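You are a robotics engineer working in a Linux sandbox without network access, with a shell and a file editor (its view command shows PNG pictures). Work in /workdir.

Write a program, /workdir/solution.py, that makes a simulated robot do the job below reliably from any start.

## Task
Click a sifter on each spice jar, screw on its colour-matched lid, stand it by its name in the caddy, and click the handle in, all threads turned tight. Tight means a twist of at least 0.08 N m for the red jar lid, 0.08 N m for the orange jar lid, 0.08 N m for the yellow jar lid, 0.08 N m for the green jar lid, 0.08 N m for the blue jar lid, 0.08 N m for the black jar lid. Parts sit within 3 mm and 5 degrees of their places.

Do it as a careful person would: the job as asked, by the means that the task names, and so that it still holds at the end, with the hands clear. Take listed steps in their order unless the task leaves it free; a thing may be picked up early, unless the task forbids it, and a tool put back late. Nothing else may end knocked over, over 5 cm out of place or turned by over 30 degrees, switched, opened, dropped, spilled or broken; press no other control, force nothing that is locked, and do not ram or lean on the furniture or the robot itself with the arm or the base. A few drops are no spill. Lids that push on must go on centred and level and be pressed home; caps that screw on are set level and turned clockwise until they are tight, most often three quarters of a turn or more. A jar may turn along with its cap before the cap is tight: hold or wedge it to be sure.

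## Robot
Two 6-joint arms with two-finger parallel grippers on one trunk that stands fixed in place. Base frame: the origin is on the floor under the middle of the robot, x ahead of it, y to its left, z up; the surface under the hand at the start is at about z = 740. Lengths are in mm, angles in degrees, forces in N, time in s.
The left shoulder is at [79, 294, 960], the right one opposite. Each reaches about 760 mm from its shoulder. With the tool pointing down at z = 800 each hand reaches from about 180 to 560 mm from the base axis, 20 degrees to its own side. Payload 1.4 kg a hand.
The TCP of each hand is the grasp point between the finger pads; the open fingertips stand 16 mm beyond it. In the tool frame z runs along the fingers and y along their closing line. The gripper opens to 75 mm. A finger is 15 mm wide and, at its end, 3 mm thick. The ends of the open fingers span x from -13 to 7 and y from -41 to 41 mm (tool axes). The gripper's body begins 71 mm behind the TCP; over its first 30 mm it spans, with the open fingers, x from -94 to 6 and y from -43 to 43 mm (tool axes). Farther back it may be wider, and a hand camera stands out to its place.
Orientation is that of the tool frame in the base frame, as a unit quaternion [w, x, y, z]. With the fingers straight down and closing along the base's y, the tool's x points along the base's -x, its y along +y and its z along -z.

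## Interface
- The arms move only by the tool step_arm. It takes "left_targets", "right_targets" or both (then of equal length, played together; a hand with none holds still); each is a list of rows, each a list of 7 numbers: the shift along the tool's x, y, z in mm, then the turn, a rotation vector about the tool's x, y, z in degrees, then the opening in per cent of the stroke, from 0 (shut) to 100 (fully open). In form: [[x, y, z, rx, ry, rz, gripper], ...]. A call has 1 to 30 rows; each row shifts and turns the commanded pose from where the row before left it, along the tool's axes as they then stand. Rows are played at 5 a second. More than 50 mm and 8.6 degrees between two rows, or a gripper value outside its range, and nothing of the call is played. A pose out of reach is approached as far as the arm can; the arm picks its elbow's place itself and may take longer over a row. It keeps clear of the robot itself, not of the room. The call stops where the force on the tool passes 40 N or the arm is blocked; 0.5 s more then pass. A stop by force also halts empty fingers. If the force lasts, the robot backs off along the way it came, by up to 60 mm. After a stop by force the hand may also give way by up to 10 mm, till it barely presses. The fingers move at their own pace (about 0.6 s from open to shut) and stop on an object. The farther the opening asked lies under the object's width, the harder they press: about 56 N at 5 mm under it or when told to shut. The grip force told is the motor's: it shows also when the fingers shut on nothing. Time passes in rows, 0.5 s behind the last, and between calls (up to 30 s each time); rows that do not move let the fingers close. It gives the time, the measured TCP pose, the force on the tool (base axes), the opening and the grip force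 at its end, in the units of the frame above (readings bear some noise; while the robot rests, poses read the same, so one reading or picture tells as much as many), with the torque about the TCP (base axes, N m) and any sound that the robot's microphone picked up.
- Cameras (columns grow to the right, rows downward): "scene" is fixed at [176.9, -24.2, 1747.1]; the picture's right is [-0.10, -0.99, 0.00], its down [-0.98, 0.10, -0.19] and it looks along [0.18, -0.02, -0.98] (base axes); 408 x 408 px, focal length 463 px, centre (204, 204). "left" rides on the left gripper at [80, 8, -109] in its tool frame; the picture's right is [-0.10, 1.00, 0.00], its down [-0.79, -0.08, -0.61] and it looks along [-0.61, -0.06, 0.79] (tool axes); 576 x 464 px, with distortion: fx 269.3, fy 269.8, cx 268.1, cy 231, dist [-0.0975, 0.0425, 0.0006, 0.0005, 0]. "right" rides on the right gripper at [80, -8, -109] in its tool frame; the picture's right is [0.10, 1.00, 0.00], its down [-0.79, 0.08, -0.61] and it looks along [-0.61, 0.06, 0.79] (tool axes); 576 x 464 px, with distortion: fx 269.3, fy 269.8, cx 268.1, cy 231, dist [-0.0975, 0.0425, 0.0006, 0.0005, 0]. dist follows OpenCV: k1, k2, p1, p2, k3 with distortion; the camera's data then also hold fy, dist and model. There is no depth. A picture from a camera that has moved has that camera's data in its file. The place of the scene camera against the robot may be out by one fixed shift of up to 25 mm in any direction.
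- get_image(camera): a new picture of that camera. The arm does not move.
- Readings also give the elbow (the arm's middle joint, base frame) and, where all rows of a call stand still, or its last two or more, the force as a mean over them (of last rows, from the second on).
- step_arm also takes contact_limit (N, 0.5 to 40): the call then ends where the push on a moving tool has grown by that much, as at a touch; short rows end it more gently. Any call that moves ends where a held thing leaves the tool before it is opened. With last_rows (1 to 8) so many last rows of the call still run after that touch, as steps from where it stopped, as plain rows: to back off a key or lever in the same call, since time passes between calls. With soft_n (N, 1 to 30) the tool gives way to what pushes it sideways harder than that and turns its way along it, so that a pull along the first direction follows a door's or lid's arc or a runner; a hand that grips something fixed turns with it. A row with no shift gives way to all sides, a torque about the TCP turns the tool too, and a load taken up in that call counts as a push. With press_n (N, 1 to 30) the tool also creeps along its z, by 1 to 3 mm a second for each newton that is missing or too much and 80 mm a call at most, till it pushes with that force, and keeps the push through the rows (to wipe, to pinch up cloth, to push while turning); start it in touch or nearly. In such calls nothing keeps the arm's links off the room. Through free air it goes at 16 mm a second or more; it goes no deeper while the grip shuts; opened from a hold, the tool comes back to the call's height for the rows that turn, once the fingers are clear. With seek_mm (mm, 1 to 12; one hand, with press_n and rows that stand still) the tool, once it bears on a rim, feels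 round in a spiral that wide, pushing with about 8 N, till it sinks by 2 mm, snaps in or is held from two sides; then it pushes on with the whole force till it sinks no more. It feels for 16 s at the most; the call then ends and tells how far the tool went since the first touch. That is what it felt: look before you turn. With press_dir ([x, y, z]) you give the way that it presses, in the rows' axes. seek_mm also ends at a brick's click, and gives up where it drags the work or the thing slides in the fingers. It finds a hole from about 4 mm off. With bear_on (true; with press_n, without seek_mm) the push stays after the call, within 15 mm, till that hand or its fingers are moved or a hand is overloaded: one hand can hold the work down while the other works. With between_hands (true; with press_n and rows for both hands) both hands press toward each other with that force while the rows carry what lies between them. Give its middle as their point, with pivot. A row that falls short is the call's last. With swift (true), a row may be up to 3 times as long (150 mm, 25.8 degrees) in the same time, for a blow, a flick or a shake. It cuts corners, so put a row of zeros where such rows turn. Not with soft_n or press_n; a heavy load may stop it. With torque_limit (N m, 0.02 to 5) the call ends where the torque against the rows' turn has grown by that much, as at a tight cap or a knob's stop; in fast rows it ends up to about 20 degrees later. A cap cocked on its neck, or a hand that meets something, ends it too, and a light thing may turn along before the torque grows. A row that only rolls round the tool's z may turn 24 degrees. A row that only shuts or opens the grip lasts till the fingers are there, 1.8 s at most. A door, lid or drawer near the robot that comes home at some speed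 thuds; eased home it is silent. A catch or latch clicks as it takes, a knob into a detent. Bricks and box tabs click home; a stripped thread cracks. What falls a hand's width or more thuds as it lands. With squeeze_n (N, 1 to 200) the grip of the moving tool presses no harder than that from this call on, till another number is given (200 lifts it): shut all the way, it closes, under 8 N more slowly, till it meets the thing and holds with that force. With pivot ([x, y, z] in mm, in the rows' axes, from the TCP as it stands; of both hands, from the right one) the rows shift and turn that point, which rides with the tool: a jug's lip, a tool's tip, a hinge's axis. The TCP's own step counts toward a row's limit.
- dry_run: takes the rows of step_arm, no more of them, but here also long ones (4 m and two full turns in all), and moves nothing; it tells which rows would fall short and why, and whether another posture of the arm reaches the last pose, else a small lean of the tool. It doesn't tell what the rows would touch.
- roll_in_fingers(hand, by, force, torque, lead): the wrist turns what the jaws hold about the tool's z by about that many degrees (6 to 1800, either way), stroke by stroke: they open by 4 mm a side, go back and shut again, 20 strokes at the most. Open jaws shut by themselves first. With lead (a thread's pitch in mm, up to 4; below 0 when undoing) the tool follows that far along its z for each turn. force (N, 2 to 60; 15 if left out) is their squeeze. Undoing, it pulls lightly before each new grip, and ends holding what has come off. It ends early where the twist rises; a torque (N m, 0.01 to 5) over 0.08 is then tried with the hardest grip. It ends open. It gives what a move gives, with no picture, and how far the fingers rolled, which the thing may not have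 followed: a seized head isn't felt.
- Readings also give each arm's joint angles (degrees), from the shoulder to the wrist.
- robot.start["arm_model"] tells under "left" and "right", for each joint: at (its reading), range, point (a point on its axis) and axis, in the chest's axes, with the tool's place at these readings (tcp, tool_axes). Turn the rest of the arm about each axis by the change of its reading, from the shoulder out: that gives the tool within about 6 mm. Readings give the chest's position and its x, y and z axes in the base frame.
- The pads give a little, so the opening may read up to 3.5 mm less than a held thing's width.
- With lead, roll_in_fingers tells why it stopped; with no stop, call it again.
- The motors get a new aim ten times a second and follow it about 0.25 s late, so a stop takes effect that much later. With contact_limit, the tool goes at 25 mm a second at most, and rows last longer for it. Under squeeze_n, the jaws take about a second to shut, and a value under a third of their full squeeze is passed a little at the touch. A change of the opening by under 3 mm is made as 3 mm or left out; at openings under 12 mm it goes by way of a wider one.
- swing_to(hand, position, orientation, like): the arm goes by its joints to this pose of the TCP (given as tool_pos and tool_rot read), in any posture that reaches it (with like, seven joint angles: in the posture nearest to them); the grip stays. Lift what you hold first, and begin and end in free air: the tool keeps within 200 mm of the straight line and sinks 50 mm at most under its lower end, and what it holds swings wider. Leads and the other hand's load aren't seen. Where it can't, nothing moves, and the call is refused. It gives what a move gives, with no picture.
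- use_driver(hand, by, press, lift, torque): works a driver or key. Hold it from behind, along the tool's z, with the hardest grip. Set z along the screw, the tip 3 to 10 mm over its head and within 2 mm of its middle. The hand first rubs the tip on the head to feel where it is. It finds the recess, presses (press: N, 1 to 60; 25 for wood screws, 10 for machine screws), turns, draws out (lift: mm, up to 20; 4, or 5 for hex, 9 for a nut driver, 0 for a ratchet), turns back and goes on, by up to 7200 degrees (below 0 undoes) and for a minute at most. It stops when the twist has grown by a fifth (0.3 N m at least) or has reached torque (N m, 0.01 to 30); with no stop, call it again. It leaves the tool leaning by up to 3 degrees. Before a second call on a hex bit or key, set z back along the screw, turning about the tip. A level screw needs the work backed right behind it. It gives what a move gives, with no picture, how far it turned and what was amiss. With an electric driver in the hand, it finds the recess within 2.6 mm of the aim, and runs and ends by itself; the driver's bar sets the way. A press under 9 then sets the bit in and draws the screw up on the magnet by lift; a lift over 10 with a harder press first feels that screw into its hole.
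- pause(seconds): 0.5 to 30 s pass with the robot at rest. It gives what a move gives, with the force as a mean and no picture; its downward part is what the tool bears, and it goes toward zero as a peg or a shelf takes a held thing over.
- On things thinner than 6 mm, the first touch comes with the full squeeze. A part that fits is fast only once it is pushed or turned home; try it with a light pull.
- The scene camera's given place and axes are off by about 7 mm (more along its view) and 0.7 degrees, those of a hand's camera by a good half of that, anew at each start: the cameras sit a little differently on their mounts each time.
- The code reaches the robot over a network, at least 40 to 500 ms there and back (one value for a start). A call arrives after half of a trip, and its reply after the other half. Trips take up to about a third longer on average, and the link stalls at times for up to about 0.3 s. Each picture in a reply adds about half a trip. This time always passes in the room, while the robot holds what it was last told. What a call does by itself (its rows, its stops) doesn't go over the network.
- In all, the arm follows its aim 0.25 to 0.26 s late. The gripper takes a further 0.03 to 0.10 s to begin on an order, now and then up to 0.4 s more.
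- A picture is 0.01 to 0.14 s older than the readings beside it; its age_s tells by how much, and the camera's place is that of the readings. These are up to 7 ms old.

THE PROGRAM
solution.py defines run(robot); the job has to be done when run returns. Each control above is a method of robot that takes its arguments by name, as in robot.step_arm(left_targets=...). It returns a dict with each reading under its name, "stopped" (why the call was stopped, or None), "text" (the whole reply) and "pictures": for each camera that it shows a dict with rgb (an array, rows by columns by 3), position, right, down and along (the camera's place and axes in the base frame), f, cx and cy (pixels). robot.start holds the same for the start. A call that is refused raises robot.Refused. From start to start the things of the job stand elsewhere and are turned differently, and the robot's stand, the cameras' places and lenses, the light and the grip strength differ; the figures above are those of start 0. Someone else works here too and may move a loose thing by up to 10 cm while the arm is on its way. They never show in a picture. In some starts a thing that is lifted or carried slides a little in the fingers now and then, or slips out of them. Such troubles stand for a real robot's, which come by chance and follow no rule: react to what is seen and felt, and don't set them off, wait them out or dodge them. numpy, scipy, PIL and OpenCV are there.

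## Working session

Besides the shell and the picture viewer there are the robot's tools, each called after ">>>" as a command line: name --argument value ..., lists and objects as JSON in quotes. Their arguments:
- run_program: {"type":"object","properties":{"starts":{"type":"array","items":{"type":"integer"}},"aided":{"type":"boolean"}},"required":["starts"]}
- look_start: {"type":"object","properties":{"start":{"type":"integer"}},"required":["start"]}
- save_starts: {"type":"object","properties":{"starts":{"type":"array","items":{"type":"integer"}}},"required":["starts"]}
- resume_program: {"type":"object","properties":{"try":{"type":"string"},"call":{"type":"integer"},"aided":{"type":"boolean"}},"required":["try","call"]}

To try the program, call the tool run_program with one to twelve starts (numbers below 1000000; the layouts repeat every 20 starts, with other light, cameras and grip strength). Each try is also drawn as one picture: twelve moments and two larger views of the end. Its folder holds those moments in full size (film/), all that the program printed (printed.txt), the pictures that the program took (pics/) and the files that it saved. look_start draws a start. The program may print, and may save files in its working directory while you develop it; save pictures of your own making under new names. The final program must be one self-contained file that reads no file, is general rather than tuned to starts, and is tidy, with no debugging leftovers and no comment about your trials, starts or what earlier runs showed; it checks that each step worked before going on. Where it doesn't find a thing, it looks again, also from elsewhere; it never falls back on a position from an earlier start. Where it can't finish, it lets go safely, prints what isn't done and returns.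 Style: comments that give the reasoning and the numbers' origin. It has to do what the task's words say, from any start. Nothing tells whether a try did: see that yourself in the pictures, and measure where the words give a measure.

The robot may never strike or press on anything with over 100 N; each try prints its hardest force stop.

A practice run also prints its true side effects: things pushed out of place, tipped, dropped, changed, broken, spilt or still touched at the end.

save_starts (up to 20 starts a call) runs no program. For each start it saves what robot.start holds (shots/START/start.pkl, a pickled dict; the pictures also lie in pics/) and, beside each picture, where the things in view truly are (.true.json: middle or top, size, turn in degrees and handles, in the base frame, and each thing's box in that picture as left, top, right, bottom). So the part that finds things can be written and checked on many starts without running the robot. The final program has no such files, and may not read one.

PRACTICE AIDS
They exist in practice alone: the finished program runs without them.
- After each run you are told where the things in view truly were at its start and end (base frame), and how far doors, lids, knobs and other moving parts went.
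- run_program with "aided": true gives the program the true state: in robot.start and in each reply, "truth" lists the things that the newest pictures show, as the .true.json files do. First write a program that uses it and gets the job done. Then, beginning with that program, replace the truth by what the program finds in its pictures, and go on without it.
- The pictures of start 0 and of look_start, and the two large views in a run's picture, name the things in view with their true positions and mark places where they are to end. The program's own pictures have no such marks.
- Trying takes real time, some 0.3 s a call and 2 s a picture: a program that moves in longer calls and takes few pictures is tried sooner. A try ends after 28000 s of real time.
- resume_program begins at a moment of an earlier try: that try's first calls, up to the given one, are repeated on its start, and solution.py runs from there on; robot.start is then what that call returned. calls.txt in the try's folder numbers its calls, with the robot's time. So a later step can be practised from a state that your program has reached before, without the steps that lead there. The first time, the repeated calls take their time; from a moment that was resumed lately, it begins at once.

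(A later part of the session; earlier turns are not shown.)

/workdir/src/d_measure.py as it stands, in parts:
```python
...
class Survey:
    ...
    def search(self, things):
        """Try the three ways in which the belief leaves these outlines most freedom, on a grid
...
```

>>> run_program --starts '[84,85,86,87,88,89,90,91,92,93,94,95]'

```text
start 84: the program ran to its end; ended at 1301 s after 692 calls; force stops 0; side effects: none; picture: runs/027_start84/film.png
truly, at the start (base frame, mm): spice caddy middle [481.0, -60.0, 755.0], turned -90.0 degrees; paprika jar middle [619.0, -290.0, 780.0], turned -129.0 degrees; cayenne jar middle [418.0, -375.0, 780.0], turned 152.0 degrees; curry jar middle [411.0, -237.0, 780.0], turned 83.0 degrees; thyme jar middle [604.0, -160.0, 780.0], turned 164.0 degrees; garlic jar middle [539.0, -315.0, 780.0], turned -120.0 degrees; pepper jar middle [730.0, -357.0, 780.0], turned 152.0 degrees; sifter middle [338.0, -245.0, 745.0], turned -63.0 degrees; red jar lid middle [431.0, 181.0, 751.0], turned -90.0 degrees; sifter middle [256.0, -151.0, 745.0], turned -65.0 degrees; orange jar lid middle [499.0, 172.0, 751.0], turned -165.0 degrees; sifter middle [252.0, 18.0, 745.0], turned -63.0 degrees; yellow jar lid middle [324.0, 96.0, 751.0], turned -80.0 degrees; sifter middle [346.0, -154.0, 745.0], turned -154.0 degrees; green jar lid middle [402.0, 102.0, 751.0], turned -139.0 degrees; sifter middle [326.0, -77.0, 745.0], turned -111.0 degrees
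truly, at the end (base frame, mm): spice caddy middle [481.0, -60.0, 755.0], turned -90.0 degrees; paprika jar middle [445.0, 7.0, 788.0], turned -140.0 degrees; cayenne jar middle [444.0, -60.0, 788.0], turned -109.0 degrees; curry jar middle [444.0, -125.0, 788.0], turned 139.0 degrees; thyme jar middle [516.0, 6.0, 788.0], turned 115.0 degrees; garlic jar middle [517.0, -61.0, 788.0], turned -110.0 degrees; pepper jar middle [516.0, -127.0, 788.0], turned -67.0 degrees; red jar lid middle [445.0, 7.0, 821.0], turned -169.0 degrees; orange jar lid middle [444.0, -60.0, 821.0], turned -161.0 degrees; yellow jar lid middle [444.0, -125.0, 821.0], turned -121.0 degrees; green jar lid middle [516.0, 6.0, 821.0], turned 48.0 degrees; blue jar lid middle [517.0, -61.0, 821.0], turned 108.0 degrees; black jar lid middle [516.0, -127.0, 821.0], turned -57.0 degrees; caddy handle middle [481.0, -60.0, 820.0], turned -90.0 degrees
The job is done.

start 85: the program ran to its end; ended at 1353 s after 693 calls; force stops 0; side effects: none; picture: runs/027_start85/film.png
truly, at the start (base frame, mm): spice caddy middle [514.0, -109.0, 755.0], turned -136.0 degrees; paprika jar middle [400.0, -331.0, 780.0], turned -152.0 degrees; cayenne jar middle [236.0, -221.0, 780.0], turned 115.0 degrees; curry jar middle [380.0, -228.0, 780.0], turned 1.0 degrees; thyme jar middle [501.0, -308.0, 780.0], turned -136.0 degrees; garlic jar middle [338.0, -293.0, 780.0], turned 54.0 degrees; pepper jar middle [237.0, -359.0, 780.0], turned -112.0 degrees; sifter middle [308.0, -11.0, 745.0], turned -164.0 degrees; red jar lid middle [645.0, 106.0, 751.0], turned -135.0 degrees; sifter middle [350.0, 36.0, 745.0], turned -135.0 degrees; orange jar lid middle [691.0, 41.0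, 751.0], turned -138.0 degrees; sifter middle [392.0, 91.0, 745.0], turned -135.0 degrees; yellow jar lid middle [478.0, 154.0, 751.0], turned 105.0 degrees; sifter middle [328.0, -90.0, 745.0], turned -43.0 degrees; green jar lid middle [551.0, 75.0, 751.0], turned 1.0 degrees; sifter middle [397.0, -28.0, 745.0], turned -110.0 degrees
truly, at the end (base frame, mm): spice caddy middle [514.0, -109.0, 755.0], turned -136.0 degrees; paprika jar middle [536.0, -38.0, 788.0], turned 161.0 degrees; cayenne jar middle [488.0, -83.0, 788.0], turned 112.0 degrees; curry jar middle [442.0, -127.0, 788.0], turned 11.0 degrees; thyme jar middle [586.0, -90.0, 788.0], turned -163.0 degrees; garlic jar middle [538.0, -136.0, 788.0], turned -18.0 degrees; pepper jar middle [490.0, -180.0, 788.0], turned -175.0 degrees; red jar lid middle [536.0, -38.0, 821.0], turned 62.0 degrees; sifter middle [536.0, -38.0, 825.0], turned 124.0 degrees; orange jar lid middle [488.0, -83.0, 821.0], turned 147.0 degrees; sifter middle [586.0, -90.0, 825.0], turned 146.0 degrees; yellow jar lid middle [442.0, -127.0, 821.0], turned 140.0 degrees; sifter middle [538.0, -136.0, 825.0], turned -151.0 degrees; green jar lid middle [586.0, -90.0, 821.0], turned -102.0 degrees; sifter middle [488.0, -83.0, 825.0], turned -147.0 degrees; blue jar lid middle [538.0, -136.0, 821.0], turned 94.0 degrees
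The job is done.

start 86: the program ran to its end; ended at 1559 s after 683 calls; force stops 0; side effects: none; picture: runs/027_start86/film.png
truly, at the start (base frame, mm): spice caddy middle [455.0, -5.0, 755.0], turned 175.0 degrees; paprika jar middle [512.0, -158.0, 780.0], turned -76.0 degrees; cayenne jar middle [391.0, -357.0, 780.0], turned -150.0 degrees; curry jar middle [388.0, -146.0, 780.0], turned -51.0 degrees; thyme jar middle [581.0, -176.0, 780.0], turned -171.0 degrees; garlic jar middle [361.0, -248.0, 780.0], turned -100.0 degrees; pepper jar middle [476.0, -251.0, 780.0], turned -106.0 degrees; sifter middle [201.0, -101.0, 745.0], turned -106.0 degrees; red jar lid middle [373.0, 223.0, 751.0], turned -86.0 degrees; sifter middle [202.0, -31.0, 745.0], turned -102.0 degrees; orange jar lid middle [464.0, 231.0, 751.0], turned -91.0 degrees; sifter middle [284.0, 19.0, 745.0], turned -88.0 degrees; yellow jar lid middle [260.0, 159.0, 751.0], turned -77.0 degrees; sifter middle [296.0, -171.0, 745.0], turned 152.0 degrees; green jar lid middle [387.0, 143.0, 751.0], turned 89.0 degrees; sifter middle [292.0, -50.0, 745.0], turned 94.0 degrees
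truly, at the end (base frame, mm): spice caddy middle [455.0, -5.0, 755.0], turned 175.0 degrees; paprika jar middle [523.0, 23.0, 788.0], turned -88.0 degrees; cayenne jar middle [457.0, 30.0, 788.0], turned -162.0 degrees; curry jar middle [394.0, 37.0, 788.0], turned -90.0 degrees; thyme jar middle [516.0, -48.0, 788.0], turned 156.0 degrees; garlic jar middle [450.0, -42.0, 788.0], turned -174.0 degrees; pepper jar middle [387.0, -35.0, 788.0], turned -172.0 degrees; red jar lid middle [523.0, 23.0, 821.0], turned 166.0 degrees; orange jar lid middle [457.0, 30.0, 821.0], turned 83.0 degrees; yellow jar lid middle [394.0, 37.0, 821.0], turned -168.0 degrees; green jar lid middle [516.0, -48.0, 821.0], turned -12.0 degrees; blue jar lid middle [450.0, -42.0, 821.0], turned 83.0 degrees; black jar lid middle [387.0, -35.0, 821.0], turned -123.0 degrees; caddy handle middle [454.0, -5.0, 820.0], turned 175.0 degrees
The job is done.

start 87: the program ran to its end; ended at 1488 s after 772 calls; force stops 0; side effects: none; picture: runs/027_start87/film.png
truly, at the start (base frame, mm): spice caddy middle [504.0, -73.0, 755.0], turned 164.0 degrees; paprika jar middle [600.0, -302.0, 780.0], turned -111.0 degrees; cayenne jar middle [411.0, -461.0, 780.0], turned 66.0 degrees; curry jar middle [346.0, -175.0, 780.0], turned -90.0 degrees; thyme jar middle [521.0, -266.0, 780.0], turned -149.0 degrees; garlic jar middle [400.0, -264.0, 780.0], turned -78.0 degrees; pepper jar middle [616.0, -385.0, 780.0], turned -139.0 degrees; sifter middle [316.0, -259.0, 745.0], turned 13.0 degrees; red jar lid middle [358.0, 173.0, 751.0], turned -104.0 degrees; sifter middle [223.0, -190.0, 745.0], turned -95.0 degrees; orange jar lid middle [437.0, 203.0, 751.0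], turned -75.0 degrees; sifter middle [195.0, 6.0, 745.0], turned -83.0 degrees; yellow jar lid middle [221.0, 83.0, 751.0], turned -116.0 degrees; sifter middle [237.0, -117.0, 745.0], turned -62.0 degrees; green jar lid middle [370.0, 92.0, 751.0], turned 179.0 degrees; sifter middle [329.0, -111.0, 745.0], turned 134.0 degrees
truly, at the end (base frame, mm): spice caddy middle [504.0, -73.0, 755.0], turned 164.0 degrees; paprika jar middle [576.0, -58.0, 788.0], turned -130.0 degrees; cayenne jar middle [513.0, -39.0, 788.0], turned 84.0 degrees; curry jar middle [450.0, -20.0, 788.0], turned -146.0 degrees; thyme jar middle [556.0, -127.0, 788.0], turned -154.0 degrees; garlic jar middle [493.0, -108.0, 788.0], turned -109.0 degrees; pepper jar middle [432.0, -91.0, 788.0], turned -139.0 degrees; red jar lid middle [576.0, -58.0, 821.0], turned -45.0 degrees; orange jar lid middle [513.0, -39.0, 821.0], turned -155.0 degrees; yellow jar lid middle [450.0, -20.0, 821.0], turned -175.0 degrees; green jar lid middle [556.0, -127.0, 821.0], turned -113.0 degrees; blue jar lid middle [493.0, -108.0, 821.0], turned -159.0 degrees; black jar lid middle [432.0, -91.0, 821.0], turned -177.0 degrees; caddy handle middle [504.0, -73.0, 820.0], turned 164.0 degrees
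Setback: the right arm stopped in row 6 (right hand): the held thing left the tool.
The job is done.

start 88: the program ran to its end; ended at 1292 s after 708 calls; force stops 0; side effects: none; picture: runs/027_start88/film.png
truly, at the start (base frame, mm): spice caddy middle [531.0, -105.0, 755.0], turned -25.0 degrees; paprika jar middle [581.0, -350.0, 780.0], turned -115.0 degrees; cayenne jar middle [429.0, -380.0, 780.0], turned -22.0 degrees; curry jar middle [462.0, -271.0, 780.0], turned -36.0 degrees; thyme jar middle [646.0, -268.0, 780.0], turned -126.0 degrees; garlic jar middle [501.0, -370.0, 780.0], turned -101.0 degrees; pepper jar middle [452.0, -460.0, 780.0], turned -40.0 degrees; sifter middle [313.0, -258.0, 745.0], turned -95.0 degrees; red jar lid middle [438.0, 122.0, 751.0], turned -87.0 degrees; sifter middle [282.0, -150.0, 745.0], turned -85.0 degrees; orange jar lid middle [521.0, 117.0, 751.0], turned -93.0 degrees; sifter middle [254.0, -39.0, 745.0], turned -51.0 degrees; yellow jar lid middle [286.0, 33.0, 751.0], turned -87.0 degrees; sifter middle [367.0, -181.0, 745.0], turned -103.0 degrees; green jar lid middle [428.0, 55.0, 751.0], turned -81.0 degrees; sifter middle [345.0, -116.0, 745.0], turned 60.0 degrees
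truly, at the end (base frame, mm): spice caddy middle [531.0, -105.0, 755.0], turned -25.0 degrees; paprika jar middle [457.0, -111.0, 788.0], turned 176.0 degrees; cayenne jar middle [515.0, -138.0, 788.0], turned -29.0 degrees; curry jar middle [575.0, -166.0, 788.0], turned -67.0 degrees; thyme jar middle [486.0, -45.0, 788.0], turned -147.0 degrees; garlic jar middle [545.0, -72.0, 788.0], turned -146.0 degrees; pepper jar middle [605.0, -100.0, 788.0], turned -116.0 degrees; red jar lid middle [457.0, -111.0, 821.0], turned 129.0 degrees; orange jar lid middle [515.0, -138.0, 821.0], turned -176.0 degrees; yellow jar lid middle [575.0, -166.0, 821.0], turned -165.0 degrees; green jar lid middle [486.0, -45.0, 821.0], turned -43.0 degrees; blue jar lid middle [545.0, -72.0, 821.0], turned -106.0 degrees; black jar lid middle [605.0, -100.0, 821.0], turned 77.0 degrees; caddy handle middle [531.0, -105.0, 820.0], turned 156.0 degrees
Setback: the yellow jar has been moved.
The job is done.

start 89: the program ran to its end; ended at 1581 s after 766 calls; force stops 0; side effects: none; picture: runs/027_start89/film.png
truly, at the start (base frame, mm): spice caddy middle [523.0, 57.0, 755.0], turned -90.0 degrees; paprika jar middle [604.0, -193.0, 780.0], turned -96.0 degrees; cayenne jar middle [456.0, -289.0, 780.0], turned 140.0 degrees; curry jar middle [416.0, -101.0, 780.0], turned -39.0 degrees; thyme jar middle [515.0, -99.0, 780.0], turned 22.0 degrees; garlic jar middle [533.0, -176.0, 780.0], turned -122.0 degrees; pepper jar middle [541.0, -268.0, 780.0], turned -70.0 degrees; sifter middle [374.0, -209.0, 745.0], turned 99.0 degrees; red jar lid middle [438.0, 270.0, 751.0], turned 106.0 degrees; sifter middle [265.0, -15.0, 745.0], turned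 -119.0 degrees; orange jar lid middle [511.0, 281.0, 751.0], turned -90.0 degrees; sifter middle [249.0, 94.0, 745.0], turned -109.0 degrees; yellow jar lid middle [278.0, 161.0, 751.0], turned -77.0 degrees; sifter middle [340.0, -32.0, 745.0], turned -170.0 degrees; green jar lid middle [384.0, 161.0, 751.0], turned -78.0 degrees; sifter middle [346.0, 38.0, 745.0], turned -97.0 degrees
truly, at the end (base frame, mm): spice caddy middle [523.0, 57.0, 755.0], turned -90.0 degrees; paprika jar middle [486.0, 122.0, 788.0], turned -100.0 degrees; cayenne jar middle [486.0, 56.0, 788.0], turned -7.0 degrees; curry jar middle [489.0, -10.0, 788.0], turned -114.0 degrees; thyme jar middle [560.0, 124.0, 788.0], turned -32.0 degrees; garlic jar middle [559.0, 57.0, 788.0], turned -80.0 degrees; pepper jar middle [561.0, -9.0, 788.0], turned -97.0 degrees; red jar lid middle [486.0, 122.0, 821.0], turned 35.0 degrees; orange jar lid middle [486.0, 56.0, 821.0], turned 87.0 degrees; yellow jar lid middle [489.0, -10.0, 821.0], turned -68.0 degrees; green jar lid middle [560.0, 124.0, 821.0], turned -178.0 degrees; blue jar lid middle [559.0, 57.0, 821.0], turned -126.0 degrees; black jar lid middle [561.0, -9.0, 821.0], turned -73.0 degrees; caddy handle middle [523.0, 56.0, 820.0], turned -90.0 degrees
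Setback: the black lid has been moved.
The job is done.

start 90: the program ran to its end; ended at 1563 s after 781 calls; force stops 0; side effects: none; picture: runs/027_start90/film.png
truly, at the start (base frame, mm): spice caddy middle [535.0, -55.0, 755.0], turned -35.0 degrees; paprika jar middle [570.0, -298.0, 780.0], turned 166.0 degrees; cayenne jar middle [336.0, -462.0, 780.0], turned 119.0 degrees; curry jar middle [395.0, -248.0, 780.0], turned -38.0 degrees; thyme jar middle [657.0, -270.0, 780.0], turned 173.0 degrees; garlic jar middle [432.0, -377.0, 780.0], turned 175.0 degrees; pepper jar middle [575.0, -374.0, 780.0], turned -120.0 degrees; sifter middle [331.0, -108.0, 745.0], turned -87.0 degrees; red jar lid middle [410.0, 173.0, 751.0], turned -78.0 degrees; sifter middle [247.0, -62.0, 745.0], turned -85.0 degrees; orange jar lid middle [500.0, 173.0, 751.0], turned -92.0 degrees; sifter middle [255.0, 23.0, 745.0], turned -117.0 degrees; yellow jar lid middle [280.0, 102.0, 751.0], turned -73.0 degrees; sifter middle [252.0, -218.0, 745.0], turned 130.0 degrees; green jar lid middle [431.0, 105.0, 751.0], turned -90.0 degrees; sifter middle [353.0, -35.0, 745.0], turned 139.0 degrees
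truly, at the end (base frame, mm): spice caddy middle [535.0, -55.0, 755.0], turned -35.0 degrees; paprika jar middle [461.0, -48.0, 788.0], turned -2.0 degrees; cayenne jar middle [513.0, -84.0, 788.0], turned 176.0 degrees; curry jar middle [568.0, -123.0, 788.0], turned -77.0 degrees; thyme jar middle [500.0, 12.0, 788.0], turned 120.0 degrees; garlic jar middle [555.0, -25.0, 788.0], turned 147.0 degrees; pepper jar middle [609.0, -64.0, 788.0], turned -117.0 degrees; red jar lid middle [461.0, -48.0, 821.0], turned 61.0 degrees; orange jar lid middle [513.0, -84.0, 821.0], turned 33.0 degrees; yellow jar lid middle [568.0, -123.0, 821.0], turned 166.0 degrees; green jar lid middle [500.0, 12.0, 821.0], turned 150.0 degrees; blue jar lid middle [555.0, -25.0, 821.0], turned -128.0 degrees; black jar lid middle [609.0, -64.0, 821.0], turned -179.0 degrees; caddy handle middle [536.0, -55.0, 820.0], turned -34.0 degrees
Setback: the right arm stopped in row 9 (right hand): the held thing left the tool.
Setback: the right arm stopped in row 10 (right hand): the held thing left the tool.
The job is done.

start 91: the program ran to its end; ended at 1346 s after 697 calls; force stops 0; side effects: none; picture: runs/027_start91/film.png
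truly, at the start (base frame, mm): spice caddy middle [455.0, 39.0, 755.0], turned -171.0 degrees; paprika jar middle [531.0, -202.0, 780.0], turned 153.0 degrees; cayenne jar middle [317.0, -310.0, 780.0], turned -169.0 degrees; curry jar middle [391.0, -143.0, 780.0], turned -177.0 degrees; thyme jar middle [539.0, -110.0, 780.0], turned -113.0 degrees; garlic jar middle [409.0, -292.0, 780.0], turned 73.0 degrees; pepper jar middle [517.0, -283.0, 780.0], turned 174.0 degrees; sifter middle [251.0, -171.0, 745.0], turned -54.0 degrees; red jar lid middle [366.0, 272.0, 751.0], turned 13.0 degrees; sifter middle [221.0, -61.0, 745.0], turned -78.0 degrees; orange jar lid middle [435.0, 273.0, 751.0], turned -95.0 degrees; sifter middle [198.0, 61.0, 745.0], turned -94.0 degrees; yellow jar lid middle [245.0, 214.0, 751.0], turned 139.0 degrees; sifter middle [326.0, -154.0, 745.0], turned -26.0 degrees; green jar lid middle [390.0, 187.0, 751.0], turned -117.0 degrees; sifter middle [300.0, -85.0, 745.0], turned -27.0 degrees
truly, at the end (base frame, mm): spice caddy middle [455.0, 39.0, 755.0], turned -171.0 degrees; paprika jar middle [515.0, 87.0, 788.0], turned 163.0 degrees; cayenne jar middle [448.0, 73.0, 788.0], turned 178.0 degrees; curry jar middle [384.0, 63.0, 788.0], turned 157.0 degrees; thyme jar middle [524.0, 15.0, 788.0], turned -134.0 degrees; garlic jar middle [460.0, 3.0, 788.0], turned 80.0 degrees; pepper jar middle [395.0, -7.0, 788.0], turned -166.0 degrees; red jar lid middle [515.0, 87.0, 821.0], turned 26.0 degrees; orange jar lid middle [448.0, 73.0, 821.0], turned -89.0 degrees; yellow jar lid middle [384.0, 63.0, 821.0], turned 39.0 degrees; green jar lid middle [524.0, 15.0, 821.0], turned 172.0 degrees; blue jar lid middle [460.0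, 3.0, 821.0], turned -74.0 degrees; black jar lid middle [395.0, -7.0, 821.0], turned 115.0 degrees; caddy handle middle [454.0, 39.0, 820.0], turned -171.0 degrees
The job is done.

start 92: the program ran to its end; ended at 1318 s after 661 calls; force stops 0; side effects: none; picture: runs/027_start92/film.png
truly, at the start (base frame, mm): spice caddy middle [473.0, -61.0, 755.0], turned -82.0 degrees; paprika jar middle [595.0, -280.0, 780.0], turned 166.0 degrees; cayenne jar middle [369.0, -349.0, 780.0], turned -45.0 degrees; curry jar middle [444.0, -238.0, 780.0], turned -68.0 degrees; thyme jar middle [618.0, -159.0, 780.0], turned -111.0 degrees; garlic jar middle [516.0, -258.0, 780.0], turned -6.0 degrees; pepper jar middle [501.0, -363.0, 780.0], turned -167.0 degrees; sifter middle [372.0, -224.0, 745.0], turned -119.0 degrees; red jar lid middle [397.0, 174.0, 751.0], turned -79.0 degrees; sifter middle [248.0, -75.0, 745.0], turned -93.0 degrees; orange jar lid middle [542.0, 179.0, 751.0], turned -87.0 degrees; sifter middle [243.0, -10.0, 745.0], turned -77.0 degrees; yellow jar lid middle [311.0, 69.0, 751.0], turned -86.0 degrees; sifter middle [309.0, -163.0, 745.0], turned -93.0 degrees; green jar lid middle [398.0, 98.0, 751.0], turned -99.0 degrees; sifter middle [321.0, -98.0, 745.0], turned -93.0 degrees
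truly, at the end (base frame, mm): spice caddy middle [473.0, -61.0, 755.0], turned -82.0 degrees; paprika jar middle [429.0, -2.0, 788.0], turned 175.0 degrees; cayenne jar middle [436.0, -65.0, 788.0], turned 37.0 degrees; curry jar middle [446.0, -130.0, 788.0], turned -11.0 degrees; thyme jar middle [499.0, 10.0, 788.0], turned -88.0 degrees; garlic jar middle [508.0, -56.0, 788.0], turned 28.0 degrees; pepper jar middle [517.0, -122.0, 788.0], turned 63.0 degrees; red jar lid middle [429.0, -2.0, 821.0], turned -133.0 degrees; orange jar lid middle [436.0, -65.0, 821.0], turned -93.0 degrees; yellow jar lid middle [446.0, -130.0, 821.0], turned -66.0 degrees; green jar lid middle [499.0, 10.0, 821.0], turned -45.0 degrees; blue jar lid middle [508.0, -56.0, 821.0], turned 168.0 degrees; black jar lid middle [517.0, -122.0, 821.0], turned 80.0 degrees; caddy handle middle [473.0, -61.0, 820.0], turned -82.0 degrees
The job is done.

start 93: the program ran to its end; ended at 1275 s after 679 calls; force stops 0; side effects: none; picture: runs/027_start93/film.png
truly, at the start (base frame, mm): spice caddy middle [570.0, 3.0, 755.0], turned -97.0 degrees; paprika jar middle [675.0, -233.0, 780.0], turned -104.0 degrees; cayenne jar middle [410.0, -289.0, 780.0], turned 143.0 degrees; curry jar middle [492.0, -160.0, 780.0], turned -26.0 degrees; thyme jar middle [681.0, -157.0, 780.0], turned 128.0 degrees; garlic jar middle [507.0, -285.0, 780.0], turned -118.0 degrees; pepper jar middle [579.0, -270.0, 780.0], turned 82.0 degrees; sifter middle [320.0, -104.0, 745.0], turned -101.0 degrees; red jar lid middle [444.0, 245.0, 751.0], turned -51.0 degrees; sifter middle [325.0, -37.0, 745.0], turned -105.0 degrees; orange jar lid middle [545.0, 220.0, 751.0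], turned -88.0 degrees; sifter middle [324.0, 39.0, 745.0], turned -66.0 degrees; yellow jar lid middle [348.0, 138.0, 751.0], turned -139.0 degrees; sifter middle [395.0, -107.0, 745.0], turned 20.0 degrees; green jar lid middle [462.0, 165.0, 751.0], turned -101.0 degrees; sifter middle [416.0, -20.0, 745.0], turned -66.0 degrees
truly, at the end (base frame, mm): spice caddy middle [570.0, 3.0, 755.0], turned -97.0 degrees; paprika jar middle [542.0, 73.0, 788.0], turned -97.0 degrees; cayenne jar middle [534.0, 7.0, 788.0], turned 126.0 degrees; curry jar middle [526.0, -58.0, 788.0], turned -26.0 degrees; thyme jar middle [613.0, 63.0, 788.0], turned 129.0 degrees; garlic jar middle [606.0, -2.0, 788.0], turned -138.0 degrees; pepper jar middle [596.0, -68.0, 788.0], turned 74.0 degrees; red jar lid middle [542.0, 73.0, 821.0], turned 149.0 degrees; orange jar lid middle [534.0, 7.0, 821.0], turned 127.0 degrees; yellow jar lid middle [526.0, -58.0, 821.0], turned 82.0 degrees; green jar lid middle [613.0, 63.0, 821.0], turned -135.0 degrees; blue jar lid middle [606.0, -2.0, 821.0], turned 104.0 degrees; black jar lid middle [596.0, -68.0, 821.0], turned -139.0 degrees; caddy handle middle [570.0, 2.0, 820.0], turned -97.0 degrees
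The job is done.

start 94: the program ran to its end; ended at 1288 s after 700 calls; force stops 0; side effects: none; picture: runs/027_start94/film.png
truly, at the start (base frame, mm): spice caddy middle [568.0, 38.0, 755.0], turned -5.0 degrees; paprika jar middle [659.0, -173.0, 780.0], turned -100.0 degrees; cayenne jar middle [373.0, -254.0, 780.0], turned 124.0 degrees; curry jar middle [472.0, -126.0, 780.0], turned 32.0 degrees; thyme jar middle [576.0, -129.0, 780.0], turned 93.0 degrees; garlic jar middle [502.0, -211.0, 780.0], turned -146.0 degrees; pepper jar middle [586.0, -291.0, 780.0], turned 90.0 degrees; sifter middle [311.0, -167.0, 745.0], turned -107.0 degrees; red jar lid middle [423.0, 284.0, 751.0], turned -89.0 degrees; sifter middle [280.0, -53.0, 745.0], turned -61.0 degrees; orange jar lid middle [558.0, 252.0, 751.0], turned -79.0 degrees; sifter middle [257.0, 159.0, 745.0], turned -92.0 degrees; yellow jar lid middle [344.0, 192.0, 751.0], turned -61.0 degrees; sifter middle [392.0, -130.0, 745.0], turned -33.0 degrees; green jar lid middle [432.0, 195.0, 751.0], turned -94.0 degrees; sifter middle [350.0, 4.0, 745.0], turned -71.0 degrees
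truly, at the end (base frame, mm): spice caddy middle [568.0, 38.0, 755.0], turned -5.0 degrees; paprika jar middle [498.0, 9.0, 788.0], turned -158.0 degrees; cayenne jar middle [564.0, 3.0, 788.0], turned 116.0 degrees; curry jar middle [629.0, -2.0, 788.0], turned 2.0 degrees; thyme jar middle [506.0, 80.0, 788.0], turned 90.0 degrees; garlic jar middle [570.0, 73.0, 788.0], turned -175.0 degrees; pepper jar middle [635.0, 70.0, 788.0], turned 101.0 degrees; red jar lid middle [498.0, 9.0, 821.0], turned 164.0 degrees; orange jar lid middle [564.0, 3.0, 821.0], turned 177.0 degrees; yellow jar lid middle [629.0, -2.0, 821.0], turned -130.0 degrees; green jar lid middle [506.0, 80.0, 821.0], turned -150.0 degrees; blue jar lid middle [570.0, 73.0, 821.0], turned -18.0 degrees; black jar lid middle [635.0, 70.0, 821.0], turned 164.0 degrees; caddy handle middle [567.0, 38.0, 820.0], turned 175.0 degrees
Setback: the orange lid isn't to be seen in its place.
The job is done.

start 95: the program ran to its end; ended at 1368 s after 717 calls; force stops 0; side effects: none; picture: runs/027_start95/film.png
truly, at the start (base frame, mm): spice caddy middle [534.0, 32.0, 755.0], turned -2.0 degrees; paprika jar middle [536.0, -228.0, 780.0], turned -107.0 degrees; cayenne jar middle [373.0, -311.0, 780.0], turned 49.0 degrees; curry jar middle [382.0, -130.0, 780.0], turned -35.0 degrees; thyme jar middle [687.0, -124.0, 780.0], turned 116.0 degrees; garlic jar middle [461.0, -250.0, 780.0], turned 115.0 degrees; pepper jar middle [609.0, -185.0, 780.0], turned 0.0 degrees; sifter middle [305.0, -147.0, 745.0], turned -95.0 degrees; red jar lid middle [430.0, 277.0, 751.0], turned -86.0 degrees; sifter middle [257.0, -84.0, 745.0], turned -98.0 degrees; orange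 jar lid middle [513.0, 278.0, 751.0], turned -1.0 degrees; sifter middle [262.0, -3.0, 745.0], turned -101.0 degrees; yellow jar lid middle [300.0, 173.0, 751.0], turned -79.0 degrees; sifter middle [345.0, -49.0, 745.0], turned 76.0 degrees; green jar lid middle [434.0, 189.0, 751.0], turned -85.0 degrees; sifter middle [344.0, 28.0, 745.0], turned -78.0 degrees
truly, at the end (base frame, mm): spice caddy middle [534.0, 32.0, 755.0], turned -2.0 degrees; paprika jar middle [465.0, -2.0, 788.0], turned -138.0 degrees; cayenne jar middle [531.0, -3.0, 788.0], turned 36.0 degrees; curry jar middle [598.0, -7.0, 788.0], turned -64.0 degrees; thyme jar middle [470.0, 70.0, 788.0], turned 104.0 degrees; garlic jar middle [535.0, 68.0, 788.0], turned 64.0 degrees; pepper jar middle [600.0, 64.0, 788.0], turned 13.0 degrees; red jar lid middle [465.0, -2.0, 821.0], turned 163.0 degrees; orange jar lid middle [531.0, -3.0, 821.0], turned 164.0 degrees; yellow jar lid middle [598.0, -7.0, 821.0], turned -24.0 degrees; green jar lid middle [470.0, 70.0, 821.0], turned 168.0 degrees; blue jar lid middle [535.0, 68.0, 821.0], turned 89.0 degrees; black jar lid middle [600.0, 64.0, 821.0], turned 67.0 degrees; caddy handle middle [534.0, 32.0, 820.0], turned -2.0 degrees
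The job is done.
```

View /workdir/runs/027_start85/film.png

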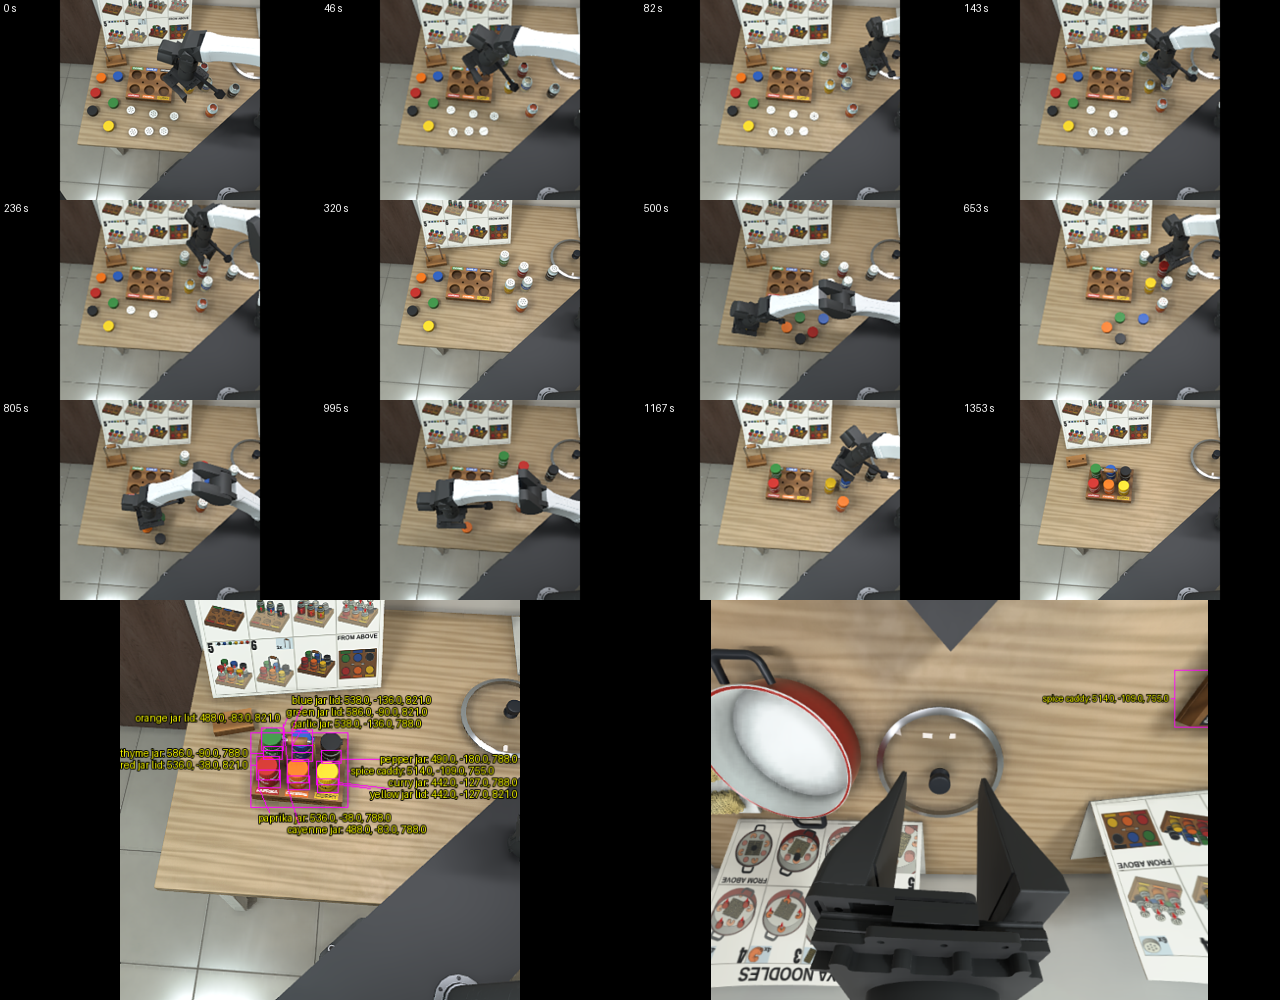

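```bash
cd /workdir && cp -r src src_bak_027 && cat > t38.py <<'E'
"""per lid: free twist, the twists while tightening, final force; per insertion: number of taps"""
import glob,re,sys,numpy as np
for f in sorted(glob.glob(f'runs/{sys.argv[1]}_*/log.txt')):
    L=open(f).read().split('\n'); lids=[]; ins={}; cur=None; on=False
    for l in L:
        if '] turn_lid' in l: lids.append([]); on=True
        if '--- next' in l: on=False; cur=None
        m=re.search(r'bear F=(\d+).*tq=(\S+)',l)
        if m and on and int(m.group(1))>0: lids[-1].append((int(m.group(1)),float(m.group(2))))
        m=re.search(r'\] (click_sifter|put_lid_on|stand_in_well|fit_handle)',l)
        if m: kind=m.group(1)
        if '] insert' in l: cur=ins.setdefault(kind,[]); cur.append(0)
        if 'turn_lid' in l: cur=None
        if cur and 'settled' in l: cur[-1]+=1
    s=''
    for b in lids:
        free=[t for F,t in b if F==10]; hard=[(F,t) for F,t in b if F>10]
        s+=' | %.2f>'%np.median(free)+','.join('%.0f'%(100*t) for F,t in hard)+'@%d'%hard[-1][0]
    print(f[9:16],s); print('      ',{k[:7]:''.join(map(str,v)) for k,v in ins.items()})
E
python t38.py 027
```

```text
start84  | 0.03>8,2,9,15,14@26 | 0.01>1,2,11,7,16,15@26 | 0.03>6,3,11,17,12@26 | 0.03>4,6,7,16,20@26 | 0.01>5,2,12,17@26 | 0.04>10,12,11,15,17@26
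       {'click_s': '111111', 'put_lid': '111111', 'stand_i': '211111', 'fit_han': '1'}
start85  | 0.03>3,3,8,19,12@26 | 0.04>4,0,11,7,19,19@26 | 0.01>5,8,10,9,15,16@26 | 0.03>4,6,10,13,12@26 | 0.03>12,21,12,21,16@26 | 0.01>4,5,14,18@26
       {'click_s': '112111', 'put_lid': '111121', 'stand_i': '211111', 'fit_han': '1'}
start86  | 0.02>3,7,8,12,19@26 | 0.03>7,8,18,23@26 | 0.03>1,3,18,23@26 | 0.04>0,2,12,20,24@26 | 0.02>5,3,14,16@26 | 0.04>4,7,11,21,17@26
       {'click_s': '111111', 'put_lid': '111111', 'stand_i': '111121', 'fit_han': '1'}
start87  | 0.04>4,11,18,20@26 | 0.03>9,7,11,12,16@26 | 0.03>1,12,18@26 | 0.02>4,7,10,28,23@26 | 0.04>5,11,21,21@26 | 0.04>2,9,12,16,24@26
       {'click_s': '155131', 'put_lid': '111111', 'stand_i': '111112', 'fit_han': '1'}
start88  | 0.06>8,6,14,18,21@26 | 0.06>1,8,6,12,18,12,9,18,20@28 | 0.03>1,8,8,17,13@26 | 0.04>3,6,8,11,18,14@26 | 0.03>6,5,9,19,21@26 | 0.04>4,6,13,21@26
       {'click_s': '1111011', 'put_lid': '111311', 'stand_i': '111111', 'fit_han': '5'}
start89  | 0.03>2,6,11,19,10,13,15@26 | 0.03>6,8,8,21,20@26 | 0.03>1,4,8,14,13@26 | 0.03>2,6,10,14,21@26 | 0.03>4,2,7,17,18@26 | 0.03>3,5,9,8,3,4,3,5,6,9,22,18@31
       {'click_s': '112111', 'put_lid': '111111', 'stand_i': '111511', 'fit_han': '1'}
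start90  | 0.04>5,6,5,17,24@26 | 0.03>0,5,11,21,18@26 | 0.04>3,5,10,16,17@26 | 0.03>7,7,21,21@26 | 0.04>4,7,12,13,18,20@26 | 0.01>5,7,12,18@26
       {'click_s': '211121', 'put_lid': '111111', 'stand_i': '11110012', 'fit_han': '5'}
start91  | 0.02>7,9,15,13@26 | 0.03>5,8,22,24@26 | 0.05>6,4,13,22,22@26 | 0.03>6,5,9,10,22,20@26 | 0.04>3,7,11,25,20@26 | 0.02>5,8,19,24@26
       {'click_s': '112112', 'put_lid': '111111', 'stand_i': '111111', 'fit_han': '1'}
start92  | 0.04>6,4,16,22@26 | 0.05>2,7,13,20,15@26 | 0.04>1,4,12,16,16@26 | 0.04>1,7,18,22@25 | 0.04>4,4,17,20@26 | 0.06>3,6,10,16,19@26
       {'click_s': '222112', 'put_lid': '111111', 'stand_i': '111111', 'fit_han': '1'}
start93  | 0.04>6,8,16,17@26 | 0.04>9,12,16,21@26 | 0.04>6,8,13,28,21@26 | 0.03>8,10,11,19,22@26 | 0.05>10,9,13,28,26@26 | 0.04>4,9,18,13@26
       {'click_s': '111112', 'put_lid': '111111', 'stand_i': '111111', 'fit_han': '1'}
start94  | 0.03>7,13,18@26 | 0.03>5,8,20,14@26 | 0.02>4,11,11,20,19@26 | 0.04>6,4,14,13@26 | 0.03>1,8,10,22,25@26 | 0.02>4,8,15,24@26
       {'click_s': '111121', 'put_lid': '111111', 'stand_i': '121111', 'fit_han': '1'}
start95  | 0.03>4,4,15,22@26 | 0.03>2,4,10,16,19@26 | 0.04>0,5,12,13,18,22@26 | 0.04>8,9,9,20,21@26 | 0.03>4,4,9,19,19@26 | 0.03>3,4,10,13,22@26
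       {'click_s': '111111', 'put_lid': '111111', 'stand_i': '112121', 'fit_han': '1'}
```

```bash
cd /workdir && cat > t39.py <<'E'
"""print the insertions that took many attempts"""
import glob,re,sys
least=int(sys.argv[2])
for f in sorted(glob.glob(f'runs/{sys.argv[1]}_*/log.txt')):
    L=open(f).read().split('\n')
    for i,l in enumerate(L):
        if '] insert' in l:
            j=next(k for k in range(i+1,len(L)) if re.search(r'--- next|turn_lid|press_home|PRINT|END',L[k]))
            if sum('settled' in x for x in L[i:j])>=least:
                print('##',f[5:16],re.sub(r' +',' ',L[i-3][:70]))
                for x in L[i-1:j]:
                    x=re.sub(r' +',' ',x); x=re.sub(r' cpu.*| hd=.*|\|\d+','',x); print(x[:120])
E
python t39.py 027 5
```

```text
## 027_start87 [97|210] pic 32 right n=2 sup=1.00 dhand [-0.4 -0.3 -0. ] cpu 0.0
[101] clasped w=36.3 local [-0.8 -0. 16.9]
[101] insert R green jar 80.0 73.0
[103] pic 33 right n=4 sup=0.90 dhand [-0.9 0.3 0.2] held 0.89 d[-0.2 -0.1 -0.2 0.1 0.2 -0. ]
[105] pic 34 right n=4 sup=0.95 dhand [-0.5 0.1 0. ] held 1.00 d[ 0. 0. -0.1 0. 0. -0. ]
[107] settled [-0.4 -0.3 -0. ] rot [-0.1 0.1 -0.5]
[108] sank [ 3.5 -0.6 6.9] z=79.8
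[109] bear F=4 miss [ 2.9 -0.8 7.4] z=80.3
[111] pic 35 right n=4 sup=0.93 dhand [-0.8 0.5 -0.3] held 1.00 d[ 0.1 -0. -0.1 0. 0.2 -0. ]
[113] settled [ 0.1 0.1 -0.7] rot [-0. -0.2 -0. ]
[114] sank [ 3. -0.4 7. ] z=80.0
[116] pic 36 right n=4 sup=0.94 dhand [-0.2 -0.1 0.1] held 1.00 d[ 0. 0. -0. 0. 0. -0.]
[117] settled [0.2 0.4 1.2] rot [-0. -0.4 -0.1]
[118] sank [2.3 0. 7.3] z=80.3
[120] pic 37 right n=4 sup=0.93 dhand [-0.9 -0.3 -0.1] held 1.00 d[ 0. 0. -0. -0. 0.1 0. ]
[122] settled [-0.4 -0.2 0.8] rot [0.1 0.3 0. ]
[123] sank [ 0.8 -0.4 7.4] z=80.4
[125] pic 38 right n=4 sup=0.93 dhand [-0.3 0.6 0. ] held 0.93 d[-0. -0. 0. 0. -0. -0.]
[127] pic 39 right n=4 sup=0.93 dhand [-0.2 0.9 0.2] held 1.00 d[ 0. 0. -0. 0. 0. 0.]
[131] settled [-0.2 0.2 -0.6] rot [0.2 0.3 0.3]
[132] sank [1.3 0.1 1.4] z=74.3
[133] bear F=4 miss [-0.1 -0.1 0.6] z=73.6
## 027_start87 [141|277] pic 42 right n=9 sup=0.94 dhand [-0.4 1. 0.3] cpu 0.0
[145] clasped w=36.3 local [ 6.2 0. 17.3]
[145] insert R orange jar 80.0 73.0
[147] pic 43 right n=4 sup=0.93 dhand [0.4 0.5 0.4] held 0.89 d[-0.5 0.1 -0.4 -0.1 0.5 0. ]
[149] pic 44 right n=4 sup=0.95 dhand [-0.3 -0.5 0.3] held 0.92 d[ 0. 0. 0. -0. 0.3 0. ]
[151] settled [ 0.3 -0.3 0.3] rot [ 0.1 -0.2 -0.2]
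[152] sank [ 3.3 -1.8 7.7] z=80.7
[154] pic 45 right n=4 sup=0.90 dhand [-0.3 -0. -0.2] held 0.88 d[-0. 0. 0. 0. 0.2 -0. ]
[158] settled [ 1.5 -0.8 0.9] rot [-0. -0.1 0.2]
[159] sank [ 5.5 -3. 7.5] z=80.5
[161] pic 46 right n=4 sup=0.83 dhand [ 0.2 0.6 -0.2] held 0.81 d[-0. 0. -0. -0. 0.1 0. ]
[165] settled [ 0.5 -0.9 0.7] rot [ 0. -0.3 0.1]
[166] sank [ 3.5 -2.9 7.7] z=80.7
[168] pic 47 right n=4 sup=0.84 dhand [0.1 0. 0.1] held 0.85 d[ 0. 0. 0. 0. 0.1 -0. ]
[170] settled [-0.1 -0.5 -0.7] rot [ 0.1 -0. -0.2]
[171] sank [ 4.8 -2.2 7.7] z=80.7
[173] pic 48 right n=4 sup=0.94 dhand [0.4 0.2 0.2] held 0.92 d[-0. 0. 0. -0. 0.1 0. ]
[175] pic 49 right n=4 sup=0.86 dhand [-0.1 -0.3 0.2] held 0.85 d[-0.1 0. 0.1 -0. 0. 0. ]
[179] settled [ 0.5 0.1 -0.5] rot [-0.2 0.3 0.3]
[180] sank [ 1.3 -0.3 0.6] z=73.7
[181] bear F=4 miss [-0.3 -0.4 1.1] z=74.1
## 027_start88 [653|1198] pic 137 left n=2 sup=0.93 dhand [-0.8 -0.9 -0.6] cpu 0.0
[656] clasped w=17.1 local [ 36.3 111.4 74.5]
[657] insert L caddy 30.0 9.0
[659] pic 138 left n=5 sup=0.95 dhand [ 1.8 1.8 -0.8] held 0.82 d[-0.4 0.5 -0.8 -0.3 0.2 0.1]
[661] pic 139 left n=4 sup=0.89 dhand [-1. -0.9 -0.1] held 0.84 d[ 0.1 -0.2 0.2 0.1 0.1 -0.1]
[663] pic 140 left n=3 sup=0.84 dhand [-0.3 -0.6 -0.1] held 0.83 d[ 0. 0. 0. -0. 0.1 0. ]
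[667] settled [-0.6 -0.2 0.3] rot [ 0.3 -0.1 -0.5]
[668] sank [ 1.4 -2. 8.4] z=29.4
[670] pic 141 left n=3 sup=0.82 dhand [-0.6 -0.4 -1.5] held 0.70 d[-0. 0. -0.1 -0. 0.1 0. ]
[674] settled [ 0.6 -1.9 1. ] rot [ 0.1 -0.2 -0.3]
[675] sank [ 2. -2.1 7.8] z=28.7
[677] pic 142 left n=2 sup=0.86 dhand [-0.3 -0.2 -1.2] held 0.83 d[ 0.1 -0.1 0.1 0.1 0. -0. ]
[681] settled [ 0.1 1.3 -0.9] rot [-0.2 0.4 0.4]
[682] sank [ 2. -0.9 8. ] z=29.0
[684] pic 143 left n=3 sup=0.88 dhand [-0.1 -0.3 0.1] held 0.88 d[-0.2 0.3 -0.4 -0.2 0. 0.1]
[686] settled [0.4 0.2 0.7] rot [ 0.2 -0.6 -0.2]
[687] sank [ 3.9 -1.9 8.3] z=29.3
[689] pic 144 left n=5 sup=0.91 dhand [-0.5 -0.5 -1.1] held 0.91 d[ 0. 0.2 -0.3 -0.1 0.1 0. ]
[691] pic 145 left n=4 sup=0.86 dhand [-0.7 -0.7 0.4] held 0.84 d[ 0.1 -0.1 0.1 0. 0. -0. ]
[693] pic 146 left n=2 sup=0.86 dhand [-0.4 -0.5 0. ] held 0.85 d[ 0.1 -0.1 0. 0.1 0. -0.1]
[697] settled [1.7 0.4 0.8] rot [-0. 0.3 0.2]
[698] sank [1.5 0.7 0.8] z=21.7
[699] sank [1.5 0.1 0.7] z=9.7
[700] bear F=8 miss [0.9 0.3 0.9] z=9.8
## 027_start89 [641|1340] pic 131 left n=3 sup=0.94 dhand [0.1 0. 0.4] cpu 0.0
[644] clasped w=44.8 local [23.8 0. 76.6]
[644] insert L caddy 30.0 8.0
[646] pic 132 left n=5 sup=0.96 dhand [-0.5 -0.5 -0.7] held 0.96 d[ 0.2 -0.1 0.1 0.1 0.1 -0. ]
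[648] pic 133 left n=4 sup=0.92 dhand [-0.1 -0.3 0.4] held 0.90 d[ 2.2 0.1 -1.4 -0. 1.5 0. ]
[650] pic 134 left n=3 sup=0.96 dhand [-0.1 0.9 -0.8] held 0.97 d[ 0.1 0. -0. -0. 0. 0. ]
[654] settled [-0.6 0.4 -1.2] rot [-0.1 0. 0.2]
[655] sank [-1.1 0.5 18.5] z=26.5
[657] pic 135 left n=3 sup=0.96 dhand [ 0.3 -0.1 0.4] held 0.96 d[ 0.1 0. -0.1 0. 0.1 -0. ]
[661] settled [-0.2 0.1 -1.3] rot [-0.1 -0. 0.1]
[662] sank [ 1.3 -0.6 20.2] z=28.2
[664] pic 136 left n=3 sup=0.97 dhand [ 0.1 -0. 0.1] held 0.97 d[ 0. -0. -0. 0. 0. -0.]
[667] settled [-0.3 0.1 0.3] rot [-0.3 0.2 0.8]
[668] sank [ 0.5 0.3 20.2] z=28.2
[670] pic 137 left n=3 sup=0.98 dhand [ 0.4 0.2 -0. ] held 0.96 d[ 0.1 -0. -0.1 0. 0.1 -0. ]
[674] settled [ 1.2 -1.4 1.5] rot [ 0. -0. -0.4]
[675] sank [ 2.2 -2.2 20.9] z=28.9
[677] pic 138 left n=5 sup=0.96 dhand [-0.1 0. -0.3] held 0.88 d[ 0.1 -0. -0. 0. 0.1 -0. ]
[679] pic 139 left n=4 sup=0.97 dhand [ 0.2 -0.1 0.4] held 1.00 d[ 0. 0. -0. -0. 0. 0.]
[681] pic 140 left n=3 sup=0.96 dhand [-0.7 -0.8 0.2] held 0.96 d[-0. 0. 0. 0. -0. -0.]
[685] settled [-0.8 -0.3 -0.2] rot [-0. 0.3 0.1]
[686] sank [0.1 1.1 1.7] z=9.8
[687] bear F=8 miss [-0.9 0.4 1.5] z=9.6
[688] bear F=0 miss [-0.3 -0. 0.4] z=10.0
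[691] pic 141 left n=5 sup=0.96 dhand [ 0.2 0.9 -1. ]
## 027_start90 [728|1464] pic 155 left n=2 sup=0.92 dhand [-0.1 0.9 -0.4] cpu 0.0
[731] clasped w=17.0 local [ 52.7 -104.6 74.1]
[732] insert L caddy 30.0 9.0
[734] pic 156 left n=4 sup=0.95 dhand [-0.3 -0.4 0. ] held 0.92 d[ 0.4 0.1 0.2 -0. 0.1 -0. ]
[736] pic 157 left n=4 sup=0.82 dhand [0.9 1. 0.7] held 0.79 d[ 0.2 -0. -0. -0. 0.1 -0. ]
[738] pic 158 left n=3 sup=0.87 dhand [-0.1 -0.2 -0.1] held 0.73 d[ 0. -0.1 -0.1 0. 0. -0. ]
[740] settled [0.1 0.4 1.1] rot [0. 0.2 0.2]
[741] sank [3. 0.5 9.2] z=30.2
[743] pic 159 left n=3 sup=0.81 dhand [-1.3 -1.7 -0.4] held 0.78 d[ 0.1 -0.1 -0.2 0. 0.1 -0. ]
[747] settled [ 0.4 -1.2 0.3] rot [ 0.6 -0.2 -0.4]
[748] sank [ 3.8 -1.5 9.1] z=30.1
[750] pic 160 left n=3 sup=0.86 dhand [-0.2 -0.2 -0.2] held 0.72 d[-0. -0.2 -0.3 0.1 0.1 -0.1]
[752] settled [-0.2 -0.2 0.7] rot [-0.1 0.1 -0.2]
[753] sank [ 2.4 -0.2 8.5] z=29.5
[755] pic 161 left n=3 sup=0.88 dhand [-0.8 -1. -0.1] held 0.72 d[-0.1 -0.3 -0.5 0.2 0.2 -0.1]
[759] settled [ 0. -0.4 -1.3] rot [0. 0.3 0.4]
[760] sank [ 2.8 -0.8 8.5] z=29.4
[762] pic 162 left n=4 sup=0.94 dhand [-0.2 -0.1 -0.6] held 0.91 d[-0. -0.4 -0.6 0.2 0.3 -0.2]
[764] pic 163 left n=4 sup=0.90 dhand [1.1 1.4 0.7] held 0.76 d[ 0.2 0. -0.1 -0. 0.2 0. ]
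[766] pic 164 left n=3 sup=0.90 dhand [-0.2 -0.2 0.1] held 0.77 d[ 0.1 -0.1 -0.2 0.1 0.1 -0. ]
[770] settled [ 0.4 -0.2 -0.3] rot [-0.1 0.2 -0.1]
[771] sank [1.1 0.6 3.7] z=24.7
[772] sank [0.9 0.8 3.4] z=12.4
[773] bear F=8 miss [-0.2 -0.3 1.2] z=10.2
```

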